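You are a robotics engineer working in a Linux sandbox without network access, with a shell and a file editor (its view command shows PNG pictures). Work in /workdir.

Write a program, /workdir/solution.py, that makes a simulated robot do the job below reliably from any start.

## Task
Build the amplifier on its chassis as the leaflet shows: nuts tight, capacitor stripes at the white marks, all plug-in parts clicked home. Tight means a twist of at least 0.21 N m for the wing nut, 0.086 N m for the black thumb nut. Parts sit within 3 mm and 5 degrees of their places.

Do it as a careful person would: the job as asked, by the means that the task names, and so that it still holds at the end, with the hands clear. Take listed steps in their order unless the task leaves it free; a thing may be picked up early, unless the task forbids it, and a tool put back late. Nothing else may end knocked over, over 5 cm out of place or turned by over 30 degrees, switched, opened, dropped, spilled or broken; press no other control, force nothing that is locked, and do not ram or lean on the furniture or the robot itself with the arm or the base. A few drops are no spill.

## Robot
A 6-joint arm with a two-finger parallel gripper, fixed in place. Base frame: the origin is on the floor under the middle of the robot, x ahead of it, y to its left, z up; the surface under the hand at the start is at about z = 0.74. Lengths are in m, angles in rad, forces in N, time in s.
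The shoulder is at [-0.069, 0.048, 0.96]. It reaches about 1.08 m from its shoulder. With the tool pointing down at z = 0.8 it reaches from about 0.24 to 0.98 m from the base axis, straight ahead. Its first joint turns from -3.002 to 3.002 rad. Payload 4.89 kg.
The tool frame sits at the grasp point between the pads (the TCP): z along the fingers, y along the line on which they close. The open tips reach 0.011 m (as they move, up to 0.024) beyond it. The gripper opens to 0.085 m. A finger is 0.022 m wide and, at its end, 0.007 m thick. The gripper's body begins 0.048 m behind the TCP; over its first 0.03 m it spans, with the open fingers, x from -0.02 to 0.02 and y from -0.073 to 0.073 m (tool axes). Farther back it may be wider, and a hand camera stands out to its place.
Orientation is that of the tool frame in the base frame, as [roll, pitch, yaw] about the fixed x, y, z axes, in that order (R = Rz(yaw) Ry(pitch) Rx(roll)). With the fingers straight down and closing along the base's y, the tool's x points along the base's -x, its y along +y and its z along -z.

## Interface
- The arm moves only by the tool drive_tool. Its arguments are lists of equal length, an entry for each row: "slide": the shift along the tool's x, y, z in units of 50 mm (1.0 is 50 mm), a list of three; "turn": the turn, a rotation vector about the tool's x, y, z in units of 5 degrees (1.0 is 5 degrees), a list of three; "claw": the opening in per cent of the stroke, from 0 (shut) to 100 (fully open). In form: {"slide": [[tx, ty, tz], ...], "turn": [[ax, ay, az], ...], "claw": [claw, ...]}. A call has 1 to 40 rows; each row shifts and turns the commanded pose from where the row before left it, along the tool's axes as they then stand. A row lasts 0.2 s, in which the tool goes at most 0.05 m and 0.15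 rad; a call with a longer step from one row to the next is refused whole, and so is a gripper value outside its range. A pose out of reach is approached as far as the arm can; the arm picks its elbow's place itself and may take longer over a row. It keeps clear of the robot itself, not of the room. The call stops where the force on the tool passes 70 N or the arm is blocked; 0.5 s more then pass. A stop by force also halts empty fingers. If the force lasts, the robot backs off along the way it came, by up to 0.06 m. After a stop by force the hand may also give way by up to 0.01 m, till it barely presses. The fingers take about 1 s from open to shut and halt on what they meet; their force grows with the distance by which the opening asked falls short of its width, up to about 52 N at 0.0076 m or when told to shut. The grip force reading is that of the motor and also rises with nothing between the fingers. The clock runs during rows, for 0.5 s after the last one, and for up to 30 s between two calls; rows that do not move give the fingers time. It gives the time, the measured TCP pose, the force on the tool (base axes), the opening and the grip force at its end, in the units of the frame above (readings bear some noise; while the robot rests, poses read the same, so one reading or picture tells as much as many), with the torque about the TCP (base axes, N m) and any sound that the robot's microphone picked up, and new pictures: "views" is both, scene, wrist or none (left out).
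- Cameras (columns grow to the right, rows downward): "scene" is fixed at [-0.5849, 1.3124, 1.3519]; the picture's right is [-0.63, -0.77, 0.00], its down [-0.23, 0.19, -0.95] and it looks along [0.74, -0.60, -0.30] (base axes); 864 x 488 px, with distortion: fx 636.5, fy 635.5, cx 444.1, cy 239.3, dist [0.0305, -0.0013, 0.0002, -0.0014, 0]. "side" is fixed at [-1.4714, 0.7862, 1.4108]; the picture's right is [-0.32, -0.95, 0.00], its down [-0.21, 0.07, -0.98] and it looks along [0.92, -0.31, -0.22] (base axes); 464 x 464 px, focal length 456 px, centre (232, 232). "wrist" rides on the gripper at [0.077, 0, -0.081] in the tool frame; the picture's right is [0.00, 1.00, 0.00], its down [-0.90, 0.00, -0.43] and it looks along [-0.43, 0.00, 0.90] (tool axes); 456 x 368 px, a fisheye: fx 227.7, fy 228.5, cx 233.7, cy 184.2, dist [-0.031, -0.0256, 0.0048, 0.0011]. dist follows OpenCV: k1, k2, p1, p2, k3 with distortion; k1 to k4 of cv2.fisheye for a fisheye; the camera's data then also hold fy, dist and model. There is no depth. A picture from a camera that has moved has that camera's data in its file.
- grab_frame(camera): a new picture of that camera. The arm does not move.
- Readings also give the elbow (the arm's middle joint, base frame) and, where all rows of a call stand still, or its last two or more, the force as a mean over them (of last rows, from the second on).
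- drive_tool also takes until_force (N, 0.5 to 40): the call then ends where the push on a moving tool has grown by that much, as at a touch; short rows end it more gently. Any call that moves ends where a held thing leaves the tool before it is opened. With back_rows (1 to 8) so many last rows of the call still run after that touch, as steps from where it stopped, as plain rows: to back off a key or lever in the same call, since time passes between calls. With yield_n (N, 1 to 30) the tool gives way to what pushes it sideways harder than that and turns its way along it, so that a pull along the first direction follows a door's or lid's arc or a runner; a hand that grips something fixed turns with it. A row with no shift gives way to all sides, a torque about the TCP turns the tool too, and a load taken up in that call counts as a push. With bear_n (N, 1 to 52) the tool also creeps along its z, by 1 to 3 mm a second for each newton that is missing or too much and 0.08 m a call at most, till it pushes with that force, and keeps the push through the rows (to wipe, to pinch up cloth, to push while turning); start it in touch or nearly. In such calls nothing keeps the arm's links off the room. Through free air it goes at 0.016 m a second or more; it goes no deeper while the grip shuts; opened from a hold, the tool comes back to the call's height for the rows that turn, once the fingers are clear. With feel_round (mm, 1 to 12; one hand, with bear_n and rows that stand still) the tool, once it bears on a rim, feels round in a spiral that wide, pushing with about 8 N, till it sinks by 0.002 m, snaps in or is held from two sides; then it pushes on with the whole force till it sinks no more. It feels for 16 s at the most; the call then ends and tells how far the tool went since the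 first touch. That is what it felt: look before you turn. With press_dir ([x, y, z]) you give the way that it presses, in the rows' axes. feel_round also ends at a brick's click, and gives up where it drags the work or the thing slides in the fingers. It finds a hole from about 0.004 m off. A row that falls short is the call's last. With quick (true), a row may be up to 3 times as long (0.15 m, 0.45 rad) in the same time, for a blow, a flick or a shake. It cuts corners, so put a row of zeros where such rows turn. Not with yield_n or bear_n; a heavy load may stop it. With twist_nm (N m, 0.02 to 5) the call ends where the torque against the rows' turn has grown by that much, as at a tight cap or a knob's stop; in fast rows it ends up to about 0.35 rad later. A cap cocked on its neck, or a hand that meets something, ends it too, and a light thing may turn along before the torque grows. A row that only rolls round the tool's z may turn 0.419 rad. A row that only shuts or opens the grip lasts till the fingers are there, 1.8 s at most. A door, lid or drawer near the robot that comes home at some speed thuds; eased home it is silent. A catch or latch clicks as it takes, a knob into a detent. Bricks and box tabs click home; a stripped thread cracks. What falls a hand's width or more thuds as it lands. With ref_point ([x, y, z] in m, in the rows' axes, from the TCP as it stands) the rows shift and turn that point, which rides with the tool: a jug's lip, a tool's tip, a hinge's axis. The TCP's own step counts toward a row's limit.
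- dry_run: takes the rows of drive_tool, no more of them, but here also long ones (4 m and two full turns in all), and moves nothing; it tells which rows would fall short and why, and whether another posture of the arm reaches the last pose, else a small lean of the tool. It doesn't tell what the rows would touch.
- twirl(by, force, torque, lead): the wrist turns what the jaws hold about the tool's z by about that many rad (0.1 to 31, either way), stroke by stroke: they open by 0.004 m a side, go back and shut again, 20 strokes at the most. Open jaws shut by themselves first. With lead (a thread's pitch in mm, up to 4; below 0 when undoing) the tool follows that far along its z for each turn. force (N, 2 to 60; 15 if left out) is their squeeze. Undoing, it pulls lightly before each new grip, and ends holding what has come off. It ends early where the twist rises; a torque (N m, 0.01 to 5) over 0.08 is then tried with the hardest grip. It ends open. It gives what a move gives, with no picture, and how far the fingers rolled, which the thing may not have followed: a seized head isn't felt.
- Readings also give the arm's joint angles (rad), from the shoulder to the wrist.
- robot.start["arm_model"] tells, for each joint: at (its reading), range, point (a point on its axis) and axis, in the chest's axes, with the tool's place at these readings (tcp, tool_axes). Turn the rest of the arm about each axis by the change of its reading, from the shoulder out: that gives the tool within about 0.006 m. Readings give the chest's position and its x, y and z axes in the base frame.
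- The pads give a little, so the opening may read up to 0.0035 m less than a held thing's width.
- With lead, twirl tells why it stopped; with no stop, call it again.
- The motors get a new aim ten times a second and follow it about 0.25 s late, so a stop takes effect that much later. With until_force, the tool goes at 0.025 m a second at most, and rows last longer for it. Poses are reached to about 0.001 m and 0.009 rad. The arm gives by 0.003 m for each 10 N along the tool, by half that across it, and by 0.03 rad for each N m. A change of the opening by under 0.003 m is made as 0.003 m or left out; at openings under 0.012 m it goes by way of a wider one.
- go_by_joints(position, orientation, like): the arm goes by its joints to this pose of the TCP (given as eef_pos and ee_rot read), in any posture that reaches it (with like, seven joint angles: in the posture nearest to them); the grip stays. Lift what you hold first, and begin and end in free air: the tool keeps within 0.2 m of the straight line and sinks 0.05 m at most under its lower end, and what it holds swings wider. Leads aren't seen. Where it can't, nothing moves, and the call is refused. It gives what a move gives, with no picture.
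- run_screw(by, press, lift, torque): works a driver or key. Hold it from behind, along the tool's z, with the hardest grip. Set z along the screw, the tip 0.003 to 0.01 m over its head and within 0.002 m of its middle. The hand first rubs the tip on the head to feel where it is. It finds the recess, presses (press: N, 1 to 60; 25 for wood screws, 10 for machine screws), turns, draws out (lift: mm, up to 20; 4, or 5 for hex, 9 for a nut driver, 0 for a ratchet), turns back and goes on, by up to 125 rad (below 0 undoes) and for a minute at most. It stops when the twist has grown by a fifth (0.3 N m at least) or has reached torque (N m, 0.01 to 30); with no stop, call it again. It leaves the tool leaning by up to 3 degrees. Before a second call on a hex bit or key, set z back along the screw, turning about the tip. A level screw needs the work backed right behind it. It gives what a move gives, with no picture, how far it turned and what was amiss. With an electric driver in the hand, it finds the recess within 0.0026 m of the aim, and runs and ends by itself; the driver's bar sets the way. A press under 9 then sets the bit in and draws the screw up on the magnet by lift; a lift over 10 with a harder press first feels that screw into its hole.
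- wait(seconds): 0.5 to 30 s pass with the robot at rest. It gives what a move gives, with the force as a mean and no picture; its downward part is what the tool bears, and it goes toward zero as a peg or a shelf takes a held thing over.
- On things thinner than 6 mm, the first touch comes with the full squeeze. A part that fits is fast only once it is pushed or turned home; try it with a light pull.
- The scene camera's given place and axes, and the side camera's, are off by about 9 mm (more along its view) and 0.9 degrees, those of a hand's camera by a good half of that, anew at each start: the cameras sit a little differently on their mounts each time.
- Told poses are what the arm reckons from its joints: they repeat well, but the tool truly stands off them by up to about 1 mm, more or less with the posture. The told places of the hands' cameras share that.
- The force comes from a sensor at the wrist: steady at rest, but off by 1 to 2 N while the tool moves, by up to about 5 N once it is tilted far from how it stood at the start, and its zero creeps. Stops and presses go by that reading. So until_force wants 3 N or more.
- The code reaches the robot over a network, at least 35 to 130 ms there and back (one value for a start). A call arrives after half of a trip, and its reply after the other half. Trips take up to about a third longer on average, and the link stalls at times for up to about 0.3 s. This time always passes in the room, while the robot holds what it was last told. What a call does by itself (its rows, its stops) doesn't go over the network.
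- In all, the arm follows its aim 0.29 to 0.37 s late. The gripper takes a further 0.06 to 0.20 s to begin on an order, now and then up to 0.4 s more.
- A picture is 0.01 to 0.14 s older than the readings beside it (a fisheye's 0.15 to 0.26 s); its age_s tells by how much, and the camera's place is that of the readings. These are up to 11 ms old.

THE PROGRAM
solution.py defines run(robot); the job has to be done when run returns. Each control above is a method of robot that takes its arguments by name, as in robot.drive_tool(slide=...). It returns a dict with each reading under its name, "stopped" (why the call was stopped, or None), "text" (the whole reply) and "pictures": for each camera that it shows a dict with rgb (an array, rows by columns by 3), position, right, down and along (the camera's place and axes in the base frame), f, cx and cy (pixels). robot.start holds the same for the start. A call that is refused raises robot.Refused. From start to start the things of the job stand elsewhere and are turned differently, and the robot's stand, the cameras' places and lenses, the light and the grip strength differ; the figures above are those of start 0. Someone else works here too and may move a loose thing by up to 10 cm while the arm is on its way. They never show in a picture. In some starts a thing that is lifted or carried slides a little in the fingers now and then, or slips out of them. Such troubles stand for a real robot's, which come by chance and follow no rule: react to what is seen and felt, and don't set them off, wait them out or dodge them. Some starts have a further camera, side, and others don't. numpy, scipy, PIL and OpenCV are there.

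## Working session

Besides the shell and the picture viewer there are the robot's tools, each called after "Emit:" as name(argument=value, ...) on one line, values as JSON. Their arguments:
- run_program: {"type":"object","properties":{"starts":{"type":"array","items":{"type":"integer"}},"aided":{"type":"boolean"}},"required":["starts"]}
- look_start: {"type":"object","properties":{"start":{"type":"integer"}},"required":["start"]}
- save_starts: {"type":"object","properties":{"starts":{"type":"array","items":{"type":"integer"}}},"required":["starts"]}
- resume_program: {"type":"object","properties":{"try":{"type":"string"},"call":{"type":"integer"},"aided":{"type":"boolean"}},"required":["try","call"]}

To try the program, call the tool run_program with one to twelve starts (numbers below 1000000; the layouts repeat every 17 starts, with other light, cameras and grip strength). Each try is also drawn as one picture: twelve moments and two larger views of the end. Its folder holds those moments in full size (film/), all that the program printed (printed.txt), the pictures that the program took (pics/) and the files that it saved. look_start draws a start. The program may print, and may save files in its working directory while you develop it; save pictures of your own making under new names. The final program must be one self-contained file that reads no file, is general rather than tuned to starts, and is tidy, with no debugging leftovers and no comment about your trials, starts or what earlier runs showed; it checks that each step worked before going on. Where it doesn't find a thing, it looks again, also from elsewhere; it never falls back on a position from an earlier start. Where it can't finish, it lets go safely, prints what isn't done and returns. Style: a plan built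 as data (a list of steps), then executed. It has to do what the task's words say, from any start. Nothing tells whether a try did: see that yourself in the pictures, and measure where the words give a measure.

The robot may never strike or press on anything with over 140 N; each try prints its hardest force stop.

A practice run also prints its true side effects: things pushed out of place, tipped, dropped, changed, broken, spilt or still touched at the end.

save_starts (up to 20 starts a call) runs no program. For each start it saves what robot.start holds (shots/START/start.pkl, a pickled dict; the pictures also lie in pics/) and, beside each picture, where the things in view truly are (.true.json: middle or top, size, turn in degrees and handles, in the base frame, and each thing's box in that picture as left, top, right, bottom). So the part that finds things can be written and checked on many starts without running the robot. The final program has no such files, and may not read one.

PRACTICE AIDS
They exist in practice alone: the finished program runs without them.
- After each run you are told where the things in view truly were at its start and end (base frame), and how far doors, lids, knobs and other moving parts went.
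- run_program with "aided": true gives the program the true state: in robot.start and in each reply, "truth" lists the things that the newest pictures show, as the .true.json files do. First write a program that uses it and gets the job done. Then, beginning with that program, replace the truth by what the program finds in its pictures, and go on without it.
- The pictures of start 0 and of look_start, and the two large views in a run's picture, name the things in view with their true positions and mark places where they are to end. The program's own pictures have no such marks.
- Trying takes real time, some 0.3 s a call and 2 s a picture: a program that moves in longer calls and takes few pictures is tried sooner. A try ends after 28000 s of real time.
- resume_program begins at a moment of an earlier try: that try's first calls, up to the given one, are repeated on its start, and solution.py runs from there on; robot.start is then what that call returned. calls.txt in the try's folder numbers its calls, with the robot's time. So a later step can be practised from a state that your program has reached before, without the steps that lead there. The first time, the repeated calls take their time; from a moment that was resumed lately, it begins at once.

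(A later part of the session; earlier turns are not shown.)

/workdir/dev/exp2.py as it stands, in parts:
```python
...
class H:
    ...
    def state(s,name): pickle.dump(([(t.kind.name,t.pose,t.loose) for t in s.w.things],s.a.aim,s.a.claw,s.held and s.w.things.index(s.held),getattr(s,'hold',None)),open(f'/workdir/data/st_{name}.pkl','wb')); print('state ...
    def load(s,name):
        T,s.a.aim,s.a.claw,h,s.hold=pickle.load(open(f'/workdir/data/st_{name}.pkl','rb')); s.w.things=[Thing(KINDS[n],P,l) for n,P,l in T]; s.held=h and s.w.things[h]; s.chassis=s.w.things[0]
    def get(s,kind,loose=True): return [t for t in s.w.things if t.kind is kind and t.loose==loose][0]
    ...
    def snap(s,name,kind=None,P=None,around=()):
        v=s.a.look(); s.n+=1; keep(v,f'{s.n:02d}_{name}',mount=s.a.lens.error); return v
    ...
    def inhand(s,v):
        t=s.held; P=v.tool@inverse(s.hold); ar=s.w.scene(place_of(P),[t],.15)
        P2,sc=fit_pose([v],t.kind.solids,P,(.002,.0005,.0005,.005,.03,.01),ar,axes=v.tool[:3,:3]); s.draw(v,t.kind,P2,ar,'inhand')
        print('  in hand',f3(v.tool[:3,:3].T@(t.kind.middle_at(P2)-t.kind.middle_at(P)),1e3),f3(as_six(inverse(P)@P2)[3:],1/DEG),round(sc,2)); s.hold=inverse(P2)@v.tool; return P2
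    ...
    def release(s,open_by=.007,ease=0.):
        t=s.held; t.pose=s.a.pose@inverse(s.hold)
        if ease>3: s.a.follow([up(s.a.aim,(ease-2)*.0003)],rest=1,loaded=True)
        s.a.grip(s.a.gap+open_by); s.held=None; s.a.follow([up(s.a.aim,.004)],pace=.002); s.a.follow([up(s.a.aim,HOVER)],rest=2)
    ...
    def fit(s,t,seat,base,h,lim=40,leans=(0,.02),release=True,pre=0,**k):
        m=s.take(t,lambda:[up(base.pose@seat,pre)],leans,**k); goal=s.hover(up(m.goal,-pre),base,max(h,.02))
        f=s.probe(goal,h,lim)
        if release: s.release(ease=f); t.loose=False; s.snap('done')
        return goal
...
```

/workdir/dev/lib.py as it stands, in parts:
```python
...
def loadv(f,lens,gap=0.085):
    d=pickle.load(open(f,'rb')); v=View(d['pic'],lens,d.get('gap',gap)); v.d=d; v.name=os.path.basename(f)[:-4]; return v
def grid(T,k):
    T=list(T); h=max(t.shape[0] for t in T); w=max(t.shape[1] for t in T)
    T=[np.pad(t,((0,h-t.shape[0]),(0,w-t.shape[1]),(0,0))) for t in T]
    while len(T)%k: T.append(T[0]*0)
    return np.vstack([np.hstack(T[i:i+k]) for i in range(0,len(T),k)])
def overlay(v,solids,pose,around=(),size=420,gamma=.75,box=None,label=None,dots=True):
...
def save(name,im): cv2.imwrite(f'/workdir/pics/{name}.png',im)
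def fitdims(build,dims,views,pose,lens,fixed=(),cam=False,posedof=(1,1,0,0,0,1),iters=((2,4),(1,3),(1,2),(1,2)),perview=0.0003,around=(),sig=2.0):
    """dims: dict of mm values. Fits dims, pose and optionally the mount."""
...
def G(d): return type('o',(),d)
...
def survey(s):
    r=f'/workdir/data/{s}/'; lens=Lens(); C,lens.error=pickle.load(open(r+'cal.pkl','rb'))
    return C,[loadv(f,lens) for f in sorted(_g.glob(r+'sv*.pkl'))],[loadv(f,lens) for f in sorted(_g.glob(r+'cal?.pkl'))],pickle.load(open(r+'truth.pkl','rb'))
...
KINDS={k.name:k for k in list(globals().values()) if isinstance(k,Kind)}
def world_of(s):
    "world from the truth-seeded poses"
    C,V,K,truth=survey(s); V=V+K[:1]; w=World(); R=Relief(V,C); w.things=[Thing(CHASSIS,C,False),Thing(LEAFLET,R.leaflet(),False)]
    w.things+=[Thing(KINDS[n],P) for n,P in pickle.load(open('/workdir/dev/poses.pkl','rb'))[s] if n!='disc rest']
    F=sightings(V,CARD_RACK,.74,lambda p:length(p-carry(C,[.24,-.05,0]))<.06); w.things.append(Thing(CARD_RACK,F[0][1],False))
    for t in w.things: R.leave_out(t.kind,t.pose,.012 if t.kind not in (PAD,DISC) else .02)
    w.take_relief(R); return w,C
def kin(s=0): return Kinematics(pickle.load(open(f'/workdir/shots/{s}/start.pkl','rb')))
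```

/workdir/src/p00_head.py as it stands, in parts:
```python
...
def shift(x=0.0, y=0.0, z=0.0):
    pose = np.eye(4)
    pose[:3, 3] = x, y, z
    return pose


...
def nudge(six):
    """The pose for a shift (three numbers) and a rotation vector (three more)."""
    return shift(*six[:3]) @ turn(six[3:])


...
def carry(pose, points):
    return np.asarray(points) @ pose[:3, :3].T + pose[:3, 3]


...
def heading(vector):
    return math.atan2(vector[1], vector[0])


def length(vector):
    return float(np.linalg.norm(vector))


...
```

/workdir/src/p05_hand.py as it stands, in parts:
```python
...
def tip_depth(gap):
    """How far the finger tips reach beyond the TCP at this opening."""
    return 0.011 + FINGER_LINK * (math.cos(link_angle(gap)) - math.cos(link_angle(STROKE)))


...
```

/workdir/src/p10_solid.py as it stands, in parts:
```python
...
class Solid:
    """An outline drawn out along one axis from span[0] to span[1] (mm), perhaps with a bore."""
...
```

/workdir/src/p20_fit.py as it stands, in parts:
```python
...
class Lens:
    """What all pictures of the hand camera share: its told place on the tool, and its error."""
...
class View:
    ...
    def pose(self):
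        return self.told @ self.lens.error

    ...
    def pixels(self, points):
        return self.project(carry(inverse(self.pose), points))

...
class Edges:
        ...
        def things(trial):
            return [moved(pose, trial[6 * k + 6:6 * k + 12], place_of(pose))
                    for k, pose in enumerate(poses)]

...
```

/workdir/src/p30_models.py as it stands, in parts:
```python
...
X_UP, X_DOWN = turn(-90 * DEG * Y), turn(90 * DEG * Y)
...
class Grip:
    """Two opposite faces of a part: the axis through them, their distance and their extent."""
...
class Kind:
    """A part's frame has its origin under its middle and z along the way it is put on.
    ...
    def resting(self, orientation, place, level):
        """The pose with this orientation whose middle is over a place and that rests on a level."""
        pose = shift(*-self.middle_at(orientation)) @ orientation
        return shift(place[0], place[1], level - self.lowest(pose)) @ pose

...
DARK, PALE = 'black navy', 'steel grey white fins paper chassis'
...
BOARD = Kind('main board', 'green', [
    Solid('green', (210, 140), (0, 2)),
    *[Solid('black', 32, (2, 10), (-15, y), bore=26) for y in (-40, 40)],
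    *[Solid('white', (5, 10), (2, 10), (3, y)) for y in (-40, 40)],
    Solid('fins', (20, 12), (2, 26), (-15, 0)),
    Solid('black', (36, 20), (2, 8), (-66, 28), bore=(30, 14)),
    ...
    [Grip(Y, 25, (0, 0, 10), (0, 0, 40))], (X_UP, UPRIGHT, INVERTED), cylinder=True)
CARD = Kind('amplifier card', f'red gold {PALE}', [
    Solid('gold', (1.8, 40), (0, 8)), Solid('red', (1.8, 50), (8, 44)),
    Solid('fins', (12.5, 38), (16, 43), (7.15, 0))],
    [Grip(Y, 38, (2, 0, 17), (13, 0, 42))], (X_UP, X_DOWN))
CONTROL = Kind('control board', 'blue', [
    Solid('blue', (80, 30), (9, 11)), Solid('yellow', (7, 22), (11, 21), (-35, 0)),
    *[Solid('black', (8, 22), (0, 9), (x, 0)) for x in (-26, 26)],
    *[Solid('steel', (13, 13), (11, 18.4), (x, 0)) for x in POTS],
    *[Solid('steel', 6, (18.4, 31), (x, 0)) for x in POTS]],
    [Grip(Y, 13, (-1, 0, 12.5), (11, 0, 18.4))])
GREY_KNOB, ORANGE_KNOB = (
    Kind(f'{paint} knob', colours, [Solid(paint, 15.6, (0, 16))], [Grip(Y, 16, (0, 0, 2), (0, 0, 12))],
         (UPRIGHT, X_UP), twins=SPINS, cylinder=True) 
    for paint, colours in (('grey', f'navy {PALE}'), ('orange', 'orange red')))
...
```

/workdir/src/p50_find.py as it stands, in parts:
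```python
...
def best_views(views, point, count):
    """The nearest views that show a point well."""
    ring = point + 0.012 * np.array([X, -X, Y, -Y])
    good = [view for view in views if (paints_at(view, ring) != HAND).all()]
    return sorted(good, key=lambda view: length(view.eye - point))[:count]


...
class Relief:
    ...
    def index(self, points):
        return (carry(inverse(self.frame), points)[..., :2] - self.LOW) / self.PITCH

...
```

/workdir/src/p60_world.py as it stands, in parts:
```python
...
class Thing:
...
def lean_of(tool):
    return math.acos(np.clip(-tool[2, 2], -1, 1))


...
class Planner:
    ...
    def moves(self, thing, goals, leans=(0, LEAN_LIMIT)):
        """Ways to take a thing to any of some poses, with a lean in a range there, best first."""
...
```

View /workdir/pics/a.png

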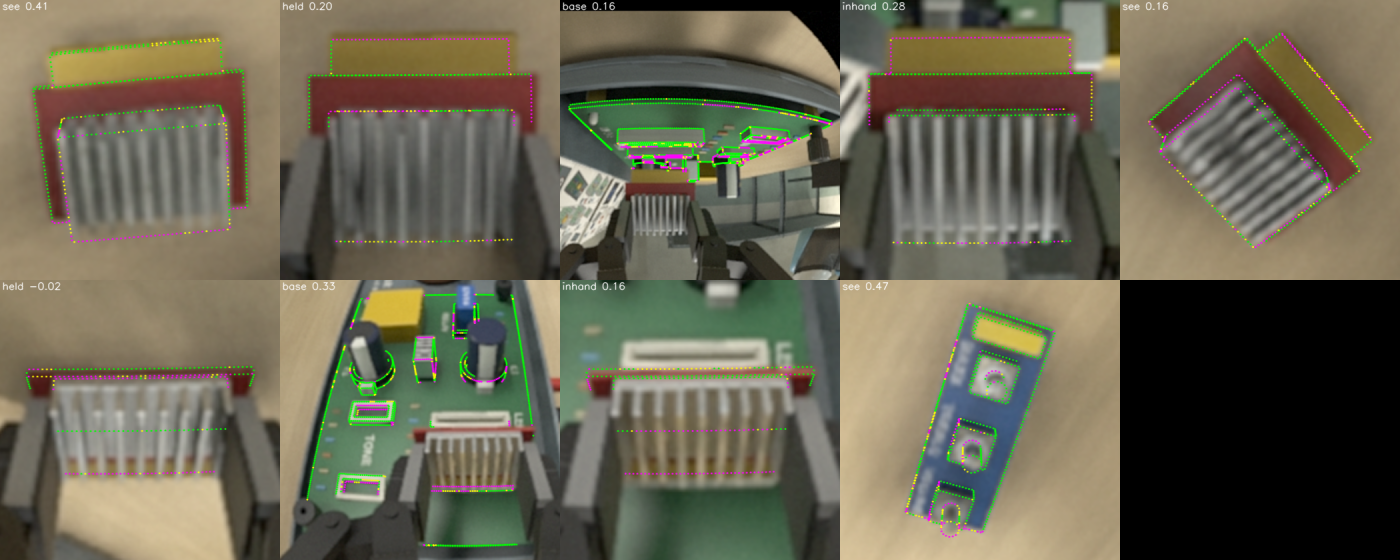

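```bash
cd /workdir/dev; cat > v3.py <<'E'
from lib import *
lens=Lens(); L=lambda n:loadv(glob.glob(f'/workdir/runs/027_start3/{n:02d}_*.pkl')[0],lens)
import glob
T=[]
for n in (19,20,21,22,23,24,25,26,27,28,29,33):
    v=L(n); im=v.raw[40:330,90:380,::-1]; im=cv2.resize(im,(400,400),interpolation=cv2.INTER_CUBIC); cv2.putText(im,v.name,(3,14),0,.5,(255,255,255),1); T.append(im)
save('a',grid(T,4))
E
python v3.py; cat m_cap.py | head -40
```

```text
from lib import *
lens=Lens(); L=lambda r,n:loadv(f'/workdir/runs/{r}_start3/{n}.pkl',lens)
lens.error=L('016','06_see').d['mount']; lens.told_in_tool=nudge(np.array([-.76,-.4,.24,0,0,0])*1e-3)@CAMERA_IN_TOOL
T=[]
for n in ('01_see','02_hover','03_held','04_stand','05_see','06_hover','10_see','11_hover','13_stand','14_see','15_hover','18_done'):
    v=L('027',n); P=[P for k,P,l in pickle.load(open('/workdir/data/st_cover.pkl','rb'))[0] if k=='capacitor']
    p={'01_see':CAPACITOR.middle_at(P[0]),'10_see':CAPACITOR.middle_at(P[1])}.get(n)
    if p is None: p=carry(v.tool,[0,0,.055 if 'hover' in n or 'done' in n else .01]) if 'see' not in n else carry(v.tool@CAMERA_IN_TOOL,[0,0,0])+v.tool[:3,:3]@(.165*np.array([-.35,0,.937]))
    c=v.pixels(p); h=.03*228/length(p-v.eye); k=340/(2*h); M=np.array([[k,0,170-k*c[0]],[0,k,170-k*c[1]]])
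    im=cv2.warpAffine(v.raw[...,::-1].copy(),M,(340,340),flags=cv2.INTER_CUBIC); T.append((255*(im/255.)**.7).astype(np.uint8))
save('a',grid(T,4))
```

View /workdir/pics/a.png

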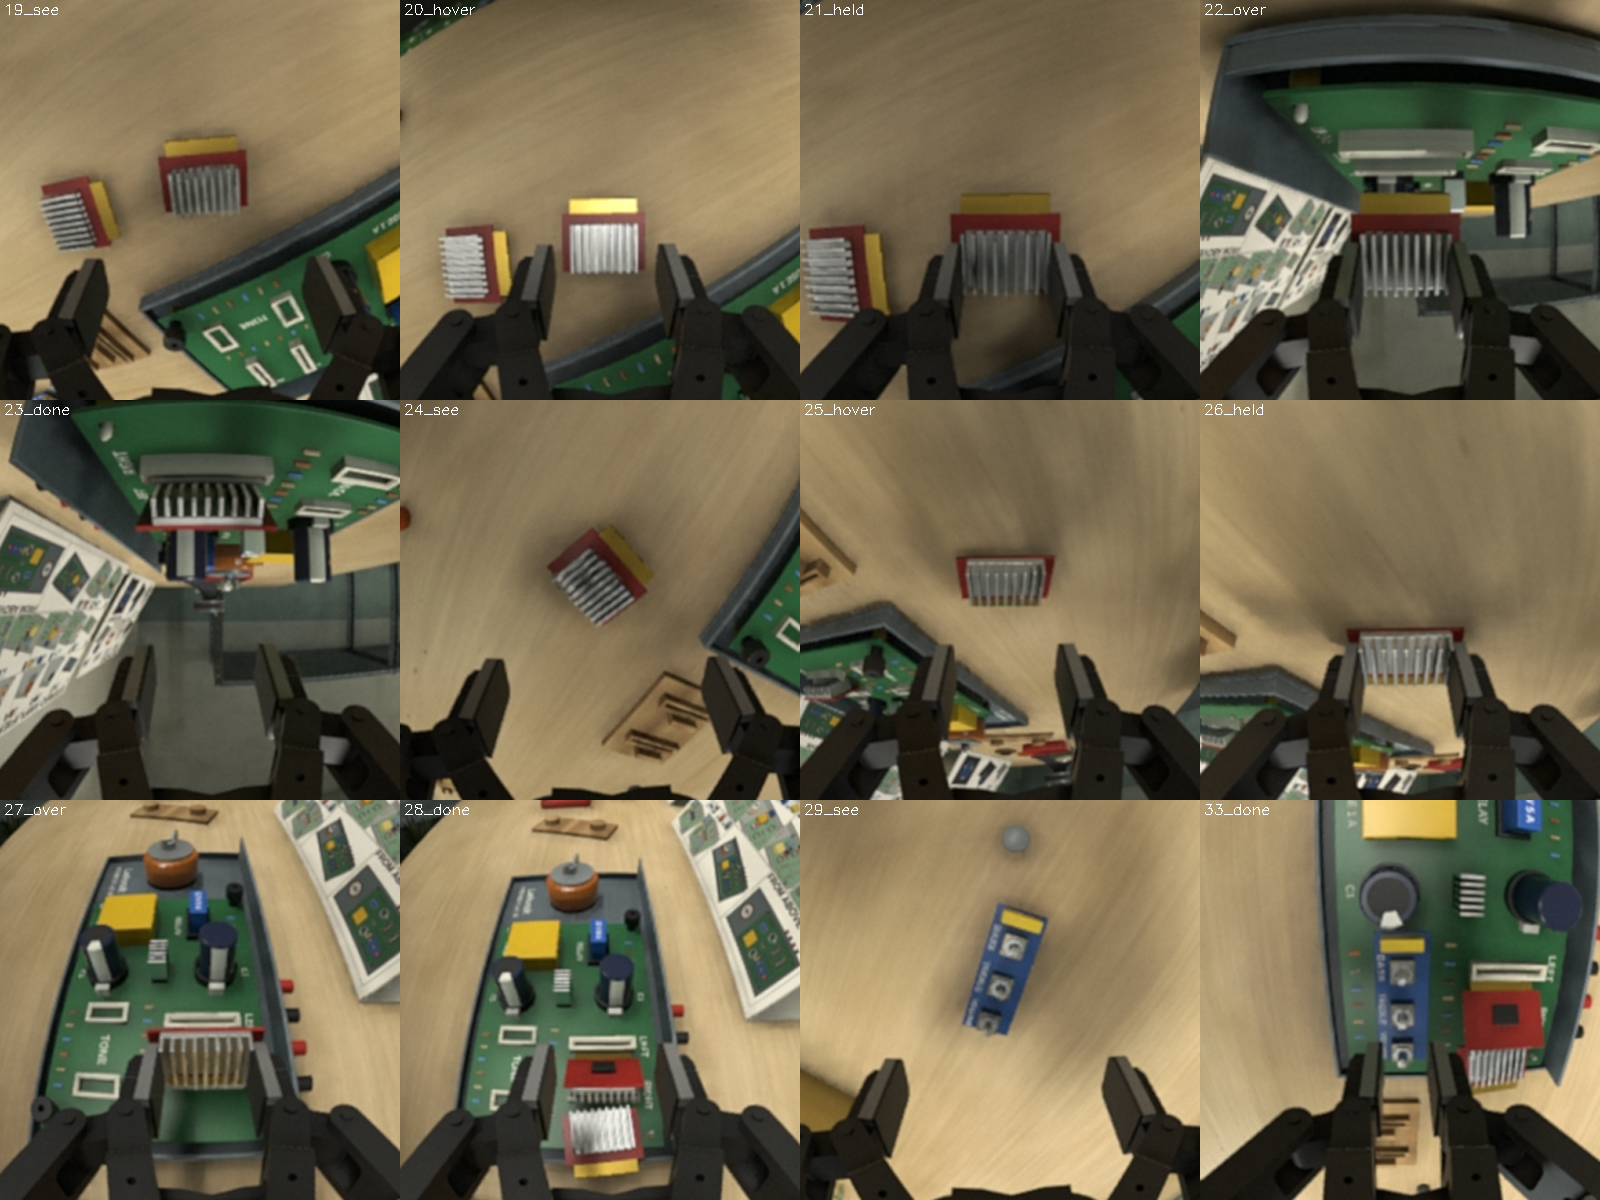

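```bash
cd /workdir/dev; cat > m_card.py <<'E'
from lib import *
import glob
lens=Lens(); L=lambda n:loadv(glob.glob(f'/workdir/runs/027_start3/{n:02d}_*.pkl')[0],lens)
lens.error=L(19).d['mount']; lens.told_in_tool=nudge(np.array([-.76,-.4,.24,0,0,0])*1e-3)@CAMERA_IN_TOOL
def build(**d):
    g=G(d); return [Solid('gold',(g.t,g.tw),(g.t0,g.s)),Solid('red',(g.t,g.w),(g.s,44)),
      Solid('fins',(g.b,g.hw),(g.h0,g.h1),(g.t/2+g.b/2,0)),
      *[Solid('fins',(g.f-g.b-g.t/2,g.ft),(g.h0,g.h1),((g.f+g.b+g.t/2)/2,y*(g.hw-g.ft)/2)) for y in np.linspace(-1,1,8)]]
P0=[P for n,P,l in pickle.load(open('/workdir/data/st_caps.pkl','rb'))[0] if n=='amplifier card']
T=[]
for V,P in zip(([L(19),L(20),L(21)],[L(24),L(25),L(26)]),P0):
    dims=dict(t=1.8,tw=40,t0=0,s=8,w=50,b=2.5,hw=38,h0=16,h1=43,f=13.4,ft=1.4)
    dims,P,off=fitdims(build,dims,V,P,lens,posedof=(1,1,1,1,1,1),iters=((2,3),(1,3),(1,3),(1,2),(1,2),(1,2)),sig=1.,fixed=('t',),perview=.0002)
    print(P)
    T+=[overlay(v,build(**dims),shift(*o)@P,size=440) for v,o in zip(V,off)]
save('a',grid(T,3))
E
python m_card.py; python - <<'E'
import pickle,json
t=pickle.load(open('/workdir/data/3/truth.pkl','rb'))
print(type(t)); 
for x in (t if isinstance(t,list) else t.values()):
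    if 'card' in str(x): print(x)
E
```

```text
rms 0.348 score 0.02 pose [ 0.382  -0.1155  0.7425  1.9527 -0.4248  1.9829] mount [-0.0021 -0.0023 -0.0109  0.0014 -0.0027  0.0103] off sd mm [0.3332 0.1465 0.1362]
tw=41.33(±0.3), t0=-0.53(±0.3), s=8.60(±0.2), w=50.07(±0.2), b=4.09(±0.4), hw=38.39(±0.2), h0=15.94(±0.2), h1=43.11(±0.3), f=15.19(±0.5), ft=0.73
[[-0.0104 -0.4297  0.9029  0.382 ]
 [ 0.022  -0.9029 -0.4294 -0.1155]
 [ 0.9997  0.0154  0.0189  0.7425]
 [ 0.      0.      0.      1.    ]]
rms 0.374 score -0.13 pose [ 0.3928 -0.1834  0.7427  0.9827 -1.3923  0.9205] mount [-0.0021 -0.0023 -0.0109  0.0014 -0.0027  0.0103] off sd mm [0.2459 0.1884 0.2366]
tw=40.40(±0.4), t0=1.88(±0.3), s=11.08(±0.3), w=50.23(±0.2), b=7.83(±0.2), hw=37.68, h0=18.17(±0.3), h1=44.90(±0.2), f=14.62(±0.2), ft=0.28
[[-0.0084 -0.939  -0.3438  0.3928]
 [-0.0515  0.3437 -0.9377 -0.1834]
 [ 0.9986  0.0098 -0.0513  0.7427]
 [ 0.      0.      0.      1.    ]]
<class 'list'>
{'name': 'red amplifier card', 'centre': [0.4, -0.124, 0.747], 'size': [0.015, 0.05, 0.044], 'yaw': -25.0, 'tilt': 90, 'foot_top_z': [0.74, 0.755]}
{'name': 'red amplifier card', 'centre': [0.384, -0.205, 0.747], 'size': [0.015, 0.05, 0.044], 'yaw': -110.0, 'tilt': 90, 'foot_top_z': [0.74, 0.755]}
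```

View /workdir/pics/a.png

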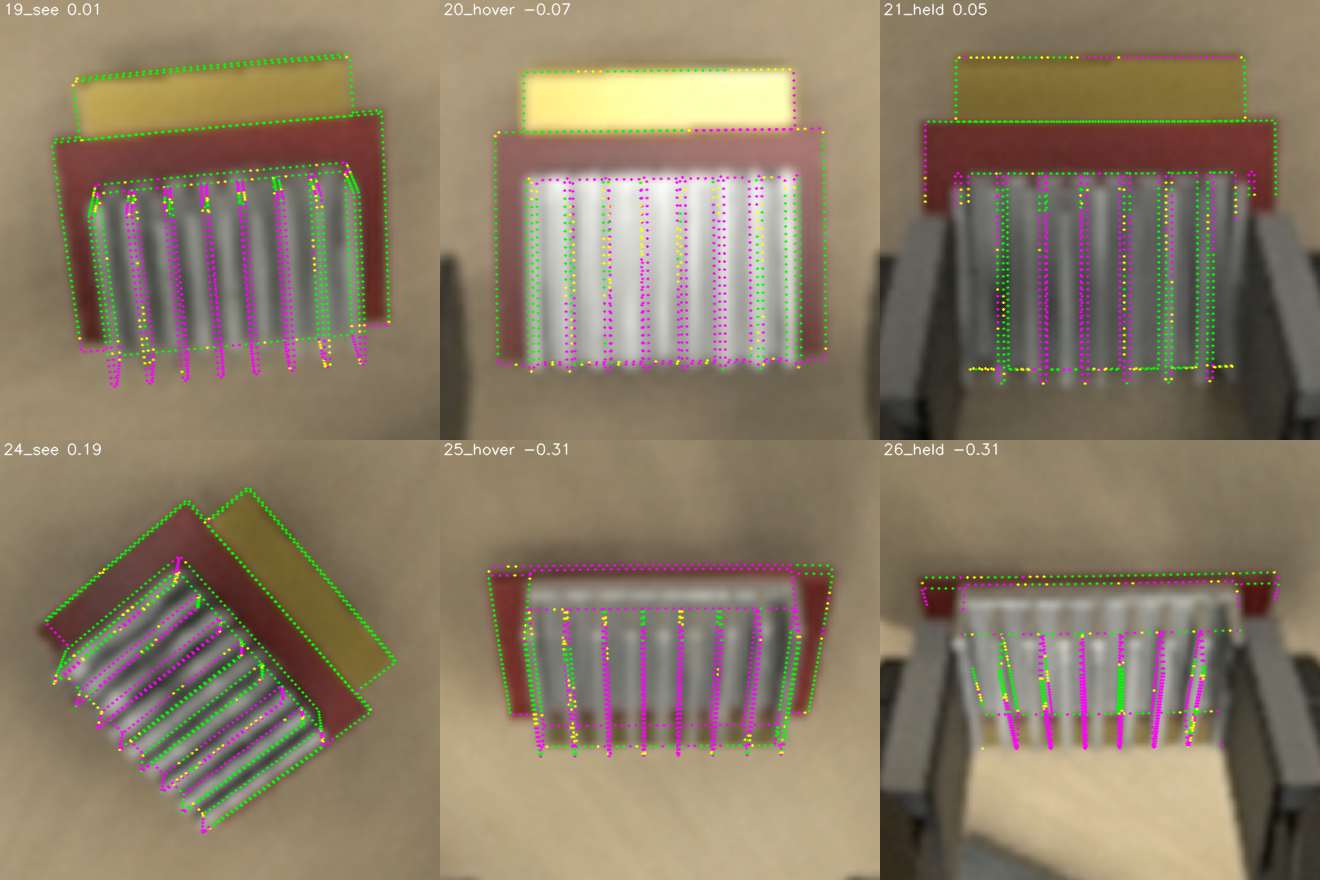

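```bash
cd /workdir/dev; cat > m_card.py <<'E'
from lib import *
import glob
lens=Lens(); L=lambda n:loadv(glob.glob(f'/workdir/runs/027_start3/{n:02d}_*.pkl')[0],lens)
lens.error=L(19).d['mount']; lens.told_in_tool=nudge(np.array([-.76,-.4,.24,0,0,0])*1e-3)@CAMERA_IN_TOOL
def build(**d):
    g=G(d); return [Solid('gold',(g.t,g.tw),(g.t0,g.s)),Solid('red',(g.t,g.w),(g.s,44)),
      Solid('fins',(g.b,g.hw),(g.h0,g.h1),(g.t/2+g.b/2,0)),
      *[Solid('fins',(g.f-g.b-g.t/2,g.ft),(g.h0,g.h1),((g.f+g.b+g.t/2)/2,y*(g.hw-g.ft)/2),sharp=abs(y)==1) for y in np.linspace(-1,1,9)]]
P0=[P for n,P,l in pickle.load(open('/workdir/data/st_caps.pkl','rb'))[0] if n=='amplifier card']
T=[]
for V,P in zip(([L(19),L(20),L(21)],[L(24),L(25),L(26)]),P0):
    dims=dict(t=1.8,tw=40,t0=0,s=8,w=50,b=2.5,hw=38,h0=16,h1=43,f=13.4,ft=1.4)
    P=shift(0,0,.001)@P
    dims,P,off=fitdims(build,dims,V,P,lens,posedof=(1,1,1,1,1,1),iters=((1,3),(1,3),(1,2),(1,2),(1,2)),sig=.6,fixed=('t','ft'),perview=.0002)
    print(P,carry(P,[6,0,22]*np.array(MM)))
    T+=[overlay(v,build(**dims),shift(*o)@P,size=400) for v,o in zip(V,off)]
for s in range(17):
    C,V,K,truth=survey(s)
    for x in truth:
        if 'card' in x['name'] and 'rack' not in x['name']:
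            print(s,x['centre'],x.get('tilt'),x.get('foot_top_z'))
            if x.get('tilt')!=90 and len(T)<12:
                for v in best_views(V+K,np.array(x['centre']),2):
                    c=v.pixels(np.array(x['centre'])); h=.05*228/length(x['centre']-v.eye); k=400/(2*h); M=np.array([[k,0,200-k*c[0]],[0,k,200-k*c[1]]])
                    T.append(cv2.warpAffine(v.raw[...,::-1].copy(),M,(400,400),flags=cv2.INTER_CUBIC))
save('a',grid(T,4))
E
python m_card.py
```

```text
rms 0.261 score 0.47 pose [ 0.382  -0.1157  0.7432  2.0316 -0.4541  1.9217] mount [-0.0021 -0.0023 -0.0109  0.0014 -0.0027  0.0103] off sd mm [0.2543 0.1878 0.0378]
tw=41.03(±0.3), t0=-0.96(±0.2), s=8.40(±0.2), w=50.32(±0.2), b=4.23(±0.3), hw=38.48(±0.2), h0=15.76(±0.2), h1=43.09(±0.2), f=13.16(±0.5)
[[ 0.0514 -0.4304  0.9012  0.382 ]
 [-0.0185 -0.9026 -0.43   -0.1157]
 [ 0.9985  0.0054 -0.0543  0.7432]
 [ 0.      0.      0.      1.    ]] [ 0.4022 -0.1253  0.748 ]
rms 0.259 score 0.14 pose [ 0.3926 -0.1845  0.7419  0.9619 -1.3611  0.9355] mount [-0.0021 -0.0023 -0.0109  0.0014 -0.0027  0.0103] off sd mm [0.1833 0.4211 0.4806]
tw=40.52(±0.4), t0=0.58(±0.3), s=9.89(±0.3), w=50.27(±0.2), b=4.87(±0.2), hw=36.92, h0=17.39(±0.3), h1=43.98(±0.2), f=16.12(±0.3)
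[[ 0.0039 -0.9395 -0.3426  0.3926]
 [-0.0167  0.3425 -0.9394 -0.1845]
 [ 0.9999  0.0094 -0.0144  0.7419]
 [ 0.      0.      0.      1.    ]] [ 0.3851 -0.2052  0.7476]
0 [0.336, 0.428, 0.747] 90 [0.74, 0.755]
0 [0.557, 0.215, 0.747] 90 [0.74, 0.755]
1 [0.727, 0.266, 0.747] 90 [0.74, 0.755]
1 [0.477, 0.274, 0.747] 90 [0.74, 0.755]
2 [0.407, 0.275, 0.747] 90 [0.74, 0.755]
2 [0.788, 0.089, 0.747] 90 [0.74, 0.755]
3 [0.4, -0.124, 0.747] 90 [0.74, 0.755]
3 [0.384, -0.205, 0.747] 90 [0.74, 0.755]
4 [0.384, 0.494, 0.747] 90 [0.74, 0.755]
4 [0.701, 0.317, 0.75] 100 [0.737, 0.764]
5 [0.84, -0.038, 0.747] 90 [0.74, 0.755]
5 [0.728, 0.034, 0.747] 90 [0.74, 0.755]
6 [0.651, 0.027, 0.747] 90 [0.74, 0.755]
6 [0.83, 0.062, 0.747] 90 [0.74, 0.755]
7 [0.444, 0.344, 0.747] 90 [0.74, 0.755]
7 [0.378, 0.393, 0.747] 90 [0.74, 0.755]
8 [0.467, 0.348, 0.747] 90 [0.74, 0.755]
8 [0.681, 0.24, 0.753] 73 [0.736, 0.769]
9 [0.963, 0.263, 0.747] 90 [0.74, 0.755]
9 [0.528, 0.206, 0.747] 90 [0.74, 0.755]
10 [0.503, 0.201, 0.747] 90 [0.74, 0.755]
10 [0.463, 0.253, 0.747] 90 [0.74, 0.755]
11 [0.865, 0.136, 0.747] 90 [0.74, 0.755]
11 [0.806, 0.259, 0.747] 90 [0.74, 0.755]
12 [0.249, 0.4, 0.747] 90 [0.74, 0.755]
12 [0.681, 0.222, 0.747] 90 [0.74, 0.755]
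13 [0.817, 0.125, 0.747] 90 [0.74, 0.755]
13 [0.73, 0.06, 0.747] 90 [0.74, 0.755]
14 [0.289, 0.326, 0.747] 90 [0.74, 0.755]
14 [0.543, 0.485, 0.747] 90 [0.74, 0.755]
15 [0.597, 0.44, 0.747] 90 [0.74, 0.755]
15 [0.723, 0.386, 0.747] 90 [0.74, 0.755]
16 [0.408, 0.017, 0.747] 90 [0.74, 0.755]
16 [0.675, -0.158, 0.747] 90 [0.74, 0.755]
```

View /workdir/pics/a.png

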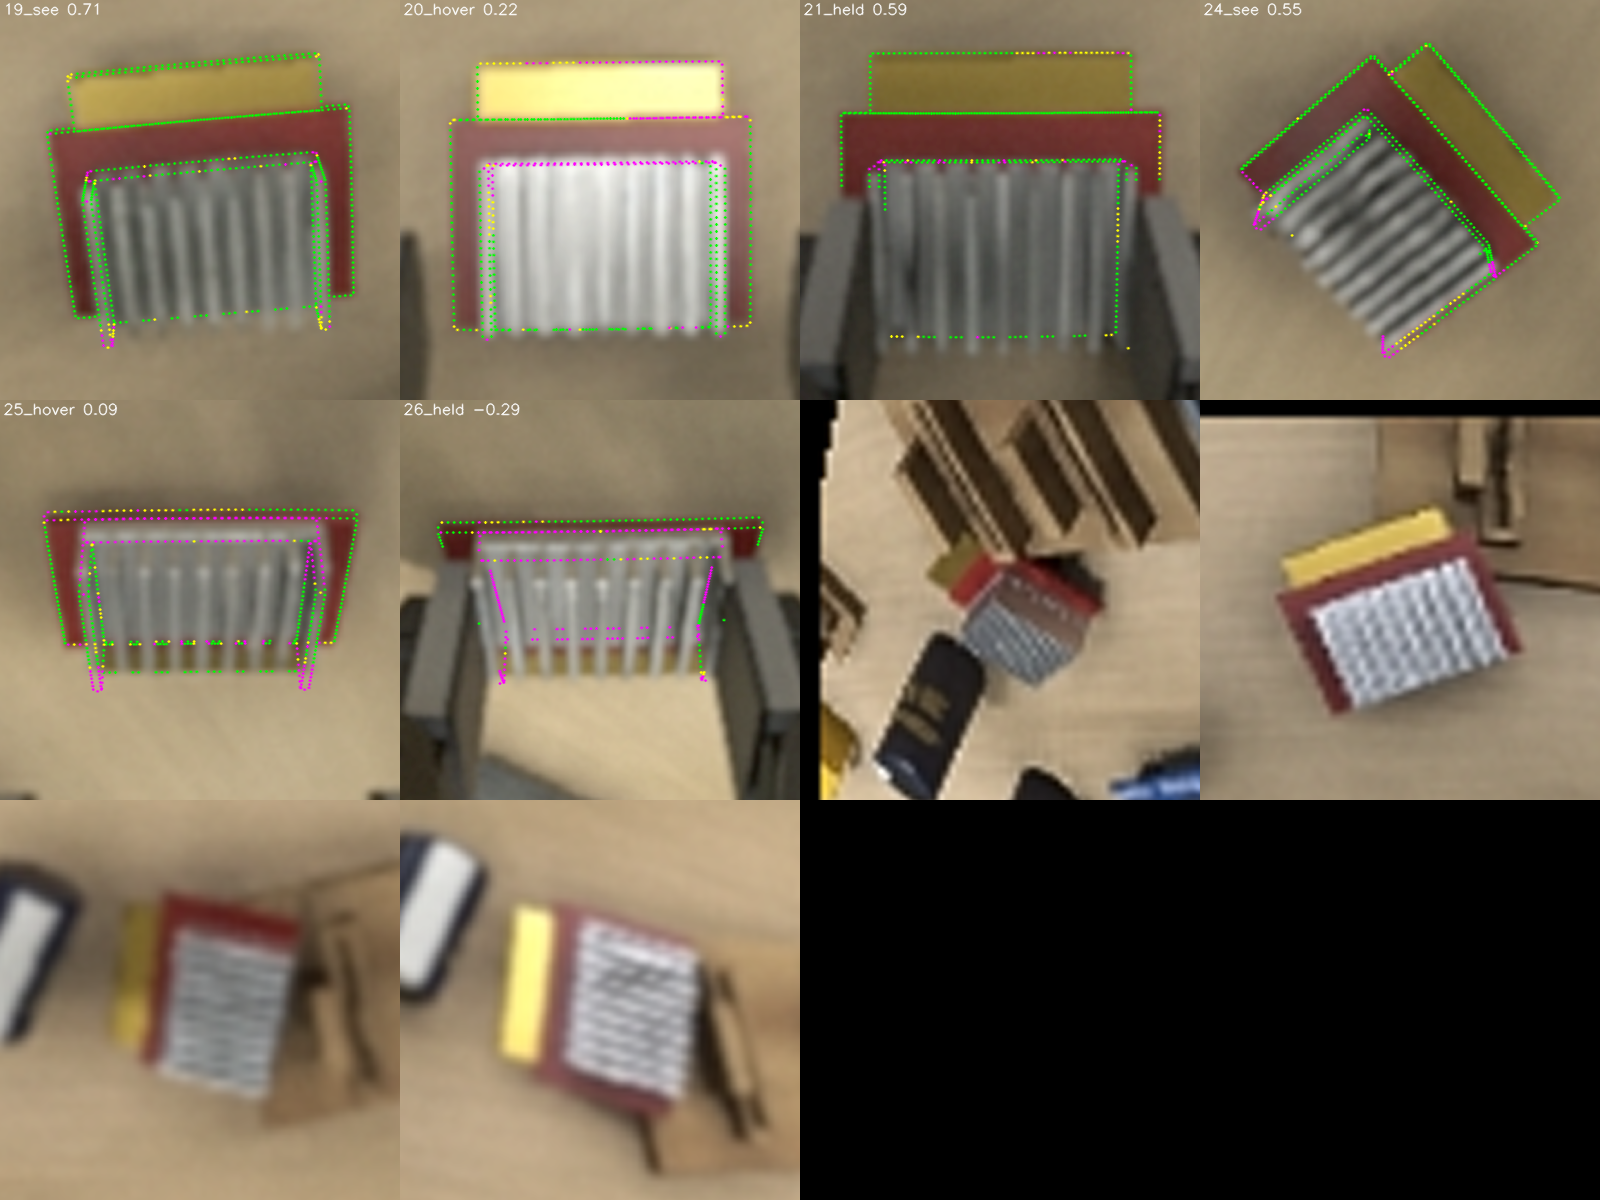

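```bash
cd /workdir/dev; cat > m_card.py <<'E'
from lib import *
import glob
lens=Lens(); L=lambda n:loadv(glob.glob(f'/workdir/runs/027_start3/{n:02d}_*.pkl')[0],lens)
lens.error=L(19).d['mount']; lens.told_in_tool=nudge(np.array([-.76,-.4,.24,0,0,0])*1e-3)@CAMERA_IN_TOOL
def build(**d):
    g=G(d); return [Solid('gold',(g.t,g.tw),(g.t0,g.s)),Solid('red',(g.t,g.w),(g.s,44)),
      Solid('fins',(g.b,g.hw),(g.h0,g.h1),(g.t/2+g.b/2,0)),
      *[Solid('fins',(g.f-g.b-g.t/2,g.ft),(g.h0,g.h1),((g.f+g.b+g.t/2)/2,y*(g.hw-g.ft)/2),sharp=bool(abs(y)==1)) for y in np.linspace(-1,1,9)]]
P0=[P for n,P,l in pickle.load(open('/workdir/data/st_caps.pkl','rb'))[0] if n=='amplifier card']
T=[]
for dz in (0,.0012):
  for V,P in zip(([L(19),L(20),L(21)],[L(24),L(25),L(26)]),P0):
    dims=dict(t=1.8,tw=40.4,t0=0,s=8.6,w=50.2,b=3,hw=38.2,h0=16,h1=43.4,f=13.8,ft=1.4)
    P=shift(0,0,dz)@P
    dims,P,off=fitdims(build,dims,V,P,lens,posedof=(1,1,0,0,0,1),iters=((1,3),(1,3),(1,2),(1,2),(1,2)),sig=.4,fixed=('t','ft'),perview=.0004)
    print(carry(P,[6.3,0,22]*np.array(MM)),off*1000)
    T+=[overlay(v,build(**dims),shift(*o)@P,size=330) for v,o in zip(V,off)]
save('a',grid(T,6)[:,:])
E
python m_card.py
```

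```text
rms 0.242 score 0.51 pose [ 0.3818 -0.1156  0.7409  1.9744 -0.4474  1.9744] mount [-0.0021 -0.0023 -0.0109  0.0014 -0.0027  0.0103] off sd mm [0.262  0.2343 0.1576]
tw=41.47(±0.3), t0=-0.44(±0.2), s=8.86(±0.2), w=50.59, b=3.84(±0.3), hw=38.54, h0=16.28(±0.2), h1=43.65(±0.2), f=13.85(±0.4)
[ 0.4017 -0.1251  0.7472] [[ 0.1995 -0.1691 -0.1338]
 [-0.3701  0.3313  0.0174]
 [ 0.1707 -0.1621  0.2493]]
rms 0.294 score 0.18 pose [ 0.3928 -0.1849  0.7409  0.9445 -1.3562  0.9445] mount [-0.0021 -0.0023 -0.0109  0.0014 -0.0027  0.0103] off sd mm [0.2714 0.6076 0.6898]
tw=40.69(±0.3), t0=-0.04(±0.2), s=9.54(±0.2), w=50.37(±0.2), b=4.75(±0.2), hw=37.32, h0=17.07(±0.2), h1=44.02(±0.2), f=13.45(±0.3)
[ 0.3852 -0.2055  0.7472] [[ 0.1705 -0.5104 -0.1994]
 [-0.383   0.8539  1.2258]
 [ 0.2125 -0.3434 -0.2726]]
rms 0.246 score 0.5 pose [ 0.3818 -0.1156  0.7421  1.9741 -0.4478  1.9741] mount [-0.0021 -0.0023 -0.0109  0.0014 -0.0027  0.0103] off sd mm [0.2117 0.2028 0.1834]
tw=41.18(±0.2), t0=-0.48(±0.2), s=8.78(±0.2), w=50.25, b=3.79(±0.3), hw=38.36, h0=16.15(±0.2), h1=43.32(±0.2), f=13.69(±0.4)
[ 0.4016 -0.1251  0.7484] [[-0.0126 -0.0322 -0.2442]
 [-0.2527  0.2629  0.0719]
 [ 0.2653 -0.2307  0.1904]]
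rms 0.257 score 0.19 pose [ 0.3925 -0.1853  0.7421  0.9462 -1.3554  0.9462] mount [-0.0021 -0.0023 -0.0109  0.0014 -0.0027  0.0103] off sd mm [0.236  0.5631 0.5982]
tw=40.49(±0.3), t0=-0.22(±0.2), s=9.22(±0.2), w=50.24(±0.2), b=4.48(±0.2), hw=36.95, h0=16.77(±0.2), h1=43.62(±0.2), f=15.33(±0.2)
[ 0.3849 -0.206   0.7484] [[ 0.2079 -0.0216  0.1366]
 [-0.33    0.7003  0.4245]
 [ 0.1222 -0.6786 -0.9636]]
```

View /workdir/pics/a.png

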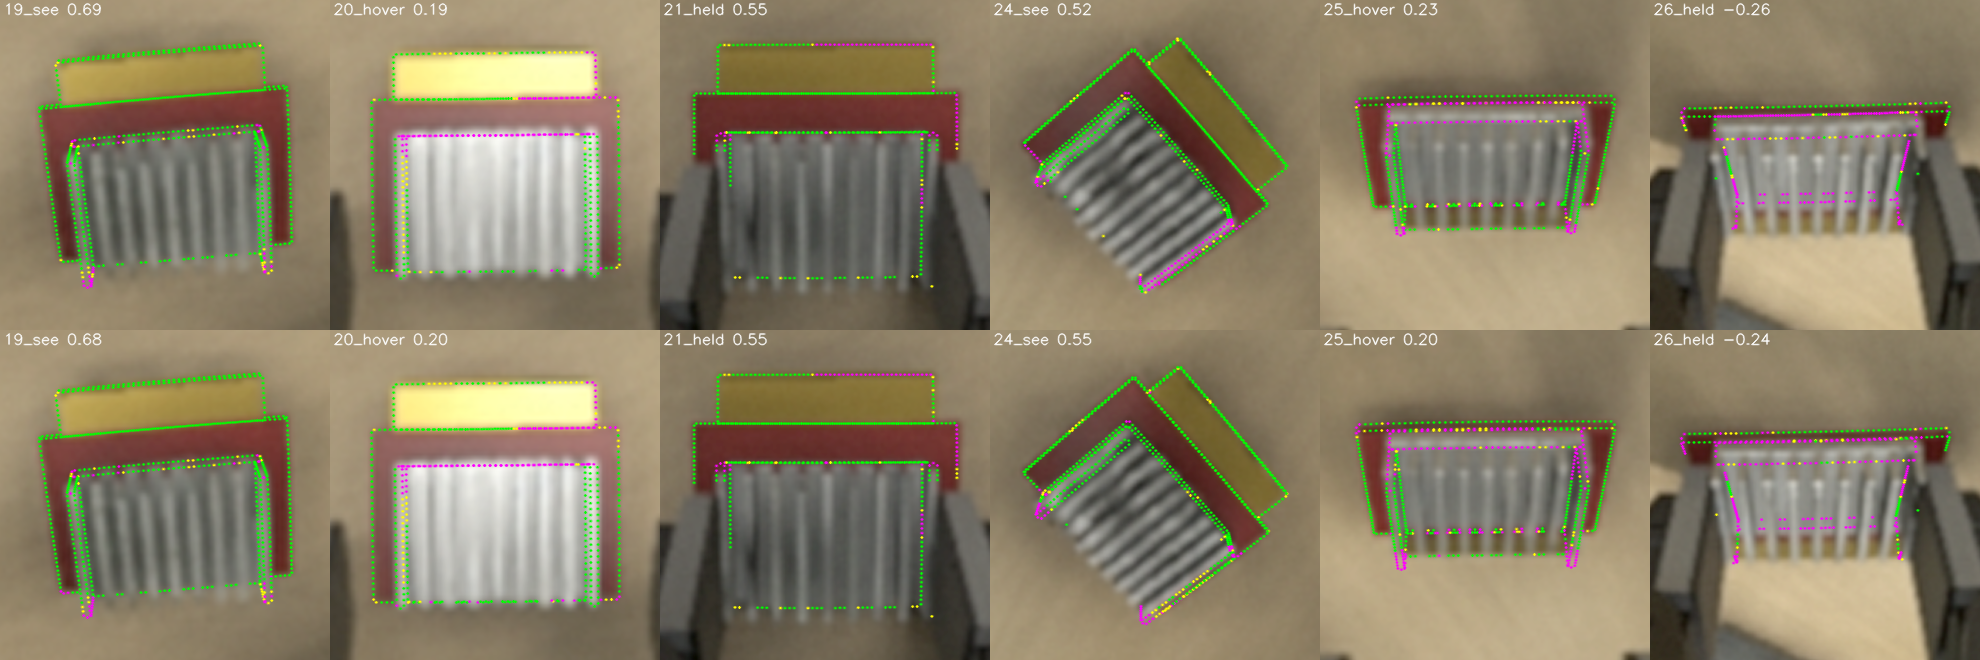

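```bash
cd /workdir; python - <<'E'
import re
p='src/p30_models.py'; s=open(p).read()
old=s[s.index("CARD = Kind("):s.index("CONTROL = Kind(")]
new='''CARD = Kind('amplifier card', f'red gold {PALE}', [
    Solid('gold', (2.2, 40.6), (0, 9)), Solid('red', (2.2, 50.2), (9, 44)),
    Solid('fins', (3.8, 38.2), (16.3, 43.5), (3, 0)),
    *[Solid('fins', (8.8, 1.4), (16.3, 43.5), (9.3, 4.6 * k), sharp=abs(k) == 4) for k in range(-4, 5)]],
    [Grip(Y, 38, (2, 0, 17), (13, 0, 43))], (X_UP, X_DOWN))
'''
open(p,'w').write(s.replace(old,new))
E
cat > solution.py <<'E'
import sys; sys.path.insert(0,'/workdir/dev')
from exp2 import *
def run(robot):
    h=H(robot,3); a=h.a; h.load('caps'); bd=h.get(BOARD,False); yaw=heading(bd.pose[:3,1])
    for x in (30,68):
        t=h.get(CARD); t.pose=CARD.resting(t.pose,t.middle,.74)
        above=lambda m:((m.goal@m.hold)[2,0]>0)==(x==30)
        goal=h.fit(t,shift(x*MM,.030,.002),bd,.011,lim=42,leans=(0,LEAN_LIMIT),release=False,pick=above)
        v=h.snap('in'); h.inhand(v); h.release(ease=40); t.loose=False; t.pose=goal; h.snap('done')
    h.state('cards')
    t=h.get(CONTROL); h.fit(t,shift(.048,-.034,.002),bd,.008,lim=25); h.state('control')
    h.w.things.append(Thing(ORANGE_KNOB,shift(.251,-.234,.74)))
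    for kind,x in ((GREY_KNOB,-20),(GREY_KNOB,5),(ORANGE_KNOB,30)):
        k=h.get(kind); h.fit(k,shift(x*MM,0,.020),t,.014,lim=40)
    h.state('knobs')
E
```

```text
(no output)
```

Emit:
resume_program(try="027_start3", call=1074)

```text
start 3: the program crashed; ended at 1817 s after 2 calls; force stops 0; side effects: none; picture: runs/028_start3/film.png
truly, at the start (base frame, m): rubber pad middle [0.489, 0.307, 0.762], turned -111.0 degrees; ring transformer middle [0.647, 0.182, 0.755], turned -93.0 degrees; clamp disc middle [0.57, 0.276, 0.762], turned -111.0 degrees; green main board middle [0.736, -0.478, 0.753], turned 89.0 degrees; wing nut middle [0.484, 0.179, 0.746], turned 107.0 degrees; black thumb nut middle [0.315, 0.367, 0.748], turned -108.0 degrees; black thumb nut middle [0.392, 0.389, 0.748], turned 93.0 degrees; white ceramic fuse middle [0.346, -0.523, 0.753], turned -51.0 degrees; white ceramic fuse middle [0.371, -0.503, 0.753], turned -51.0 degrees; yellow fuse cover middle [0.616, -0.277, 0.749], turned 13.0 degrees; blue relay middle [0.356, 0.182, 0.746], turned 15.0 degrees; striped capacitor middle [0.424, -0.391, 0.752], turned 122.0 degrees; striped capacitor middle [0.717, -0.24, 0.752], turned 43.0 degrees; red amplifier card middle [0.4, -0.124, 0.747], turned -25.0 degrees; red amplifier card middle [0.384, -0.205, 0.747], turned -110.0 degrees; blue control board middle [0.565, -0.468, 0.755], turned -77.0 degrees
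truly, at the end (base frame, m): rubber pad middle [0.54, 0.068, 0.75], turned -136.0 degrees; ring transformer middle [0.54, 0.068, 0.767], turned -120.0 degrees; clamp disc middle [0.541, 0.068, 0.784], turned -135.0 degrees; green main board middle [0.541, -0.097, 0.773], turned -90.0 degrees; wing nut middle [0.54, 0.068, 0.794], turned 64.0 degrees; black thumb nut middle [0.48, -0.193, 0.772], turned 62.0 degrees; black thumb nut middle [0.601, 0.0, 0.772], turned 141.0 degrees; yellow fuse cover middle [0.511, -0.031, 0.772], turned 0.0 degrees; blue relay middle [0.569, -0.031, 0.776], turned -90.0 degrees; striped capacitor middle [0.582, -0.082, 0.782], turned -90.0 degrees; striped capacitor middle [0.501, -0.082, 0.782], turned -85.0 degrees; red amplifier card middle [0.4, -0.124, 0.747], turned -25.0 degrees; red amplifier card middle [0.384, -0.205, 0.747], turned -110.0 degrees; blue control board middle [0.565, -0.468, 0.755], turned -77.0 degrees; orange ribbed knob middle [0.251, -0.234, 0.748], turned 175.0 degrees; amplifier chassis middle [0.546, -0.05, 0.767], turned -90.0 degrees
Traceback (most recent call last):
  File "solution.py", line 8, in run
    goal=h.fit(t,shift(x*MM,.030,.002),bd,.011,lim=42,leans=(0,LEAN_LIMIT),release=False,pick=above)
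  File "/workdir/dev/exp2.py", line 69, in fit
    m=s.take(t,lambda:[up(base.pose@seat,pre)],leans,**k); goal=s.hover(up(m.goal,-pre),base,max(h,.02))
  File "/workdir/dev/exp2.py", line 33, in take
    M=s.p.moves(t,goals(),leans); m=M[0] if pick is None else [m for m in M if pick(m)][0]; t.pose=m.source
                                                              ~~~~~~~~~~~~~~~~~~~~~~~~~^^^
IndexError: list index out of range
```

```bash
cd /workdir/dev; cat > t.py <<'E'
from lib import *
w,C=world_of(3); T=pickle.load(open('/workdir/data/st_caps.pkl','rb'))[0]; w.things=[Thing(KINDS[n],P,l) for n,P,l in T]
p=Planner(w,kin(3)); bd=[t for t in w.things if t.kind is BOARD][0]
for t in [t for t in w.things if t.kind is CARD]:
  t.pose=CARD.resting(t.pose,t.middle,.74)
  for x in (30,68):
    t0=time.time(); M=p.moves(t,[bd.pose@shift(x*MM,.03,.002)])
    print(x,round(time.time()-t0,1))
    for m in M: print('   ',round(m.cost,2),round(lean_of(m.source@m.hold)/DEG),round(lean_of(m.goal@m.hold)/DEG),(m.goal@m.hold)[2,0].round(2),(carry(m.hold,[0,0,tip_depth(m.width)])*1e3).round(1))
E
python t.py
```

```text
30 0.3
    0.09 30 60 -0.87 [ 6.4  0.  29.4]
68 0.3
    0.09 30 60 -0.87 [ 6.4  0.  29.4]
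30 0.4
    -0.03 30 60 0.87 [ 6.4  0.  29.4]
    0.06 30 60 -0.87 [ 6.4  0.  29.4]
68 0.4
    -0.03 30 60 0.87 [ 6.4  0.  29.4]
    0.06 30 60 -0.87 [ 6.4  0.  29.4]
```

```bash
cd /workdir; sed -i 's/,pick=above)/)/' solution.py; cat solution.py
```

```text
import sys; sys.path.insert(0,'/workdir/dev')
from exp2 import *
def run(robot):
    h=H(robot,3); a=h.a; h.load('caps'); bd=h.get(BOARD,False); yaw=heading(bd.pose[:3,1])
    for x in (30,68):
        t=h.get(CARD); t.pose=CARD.resting(t.pose,t.middle,.74)
        above=lambda m:((m.goal@m.hold)[2,0]>0)==(x==30)
        goal=h.fit(t,shift(x*MM,.030,.002),bd,.011,lim=42,leans=(0,LEAN_LIMIT),release=False)
        v=h.snap('in'); h.inhand(v); h.release(ease=40); t.loose=False; t.pose=goal; h.snap('done')
    h.state('cards')
    t=h.get(CONTROL); h.fit(t,shift(.048,-.034,.002),bd,.008,lim=25); h.state('control')
    h.w.things.append(Thing(ORANGE_KNOB,shift(.251,-.234,.74)))
    for kind,x in ((GREY_KNOB,-20),(GREY_KNOB,5),(ORANGE_KNOB,30)):
        k=h.get(kind); h.fit(k,shift(x*MM,0,.020),t,.014,lim=40)
    h.state('knobs')
```

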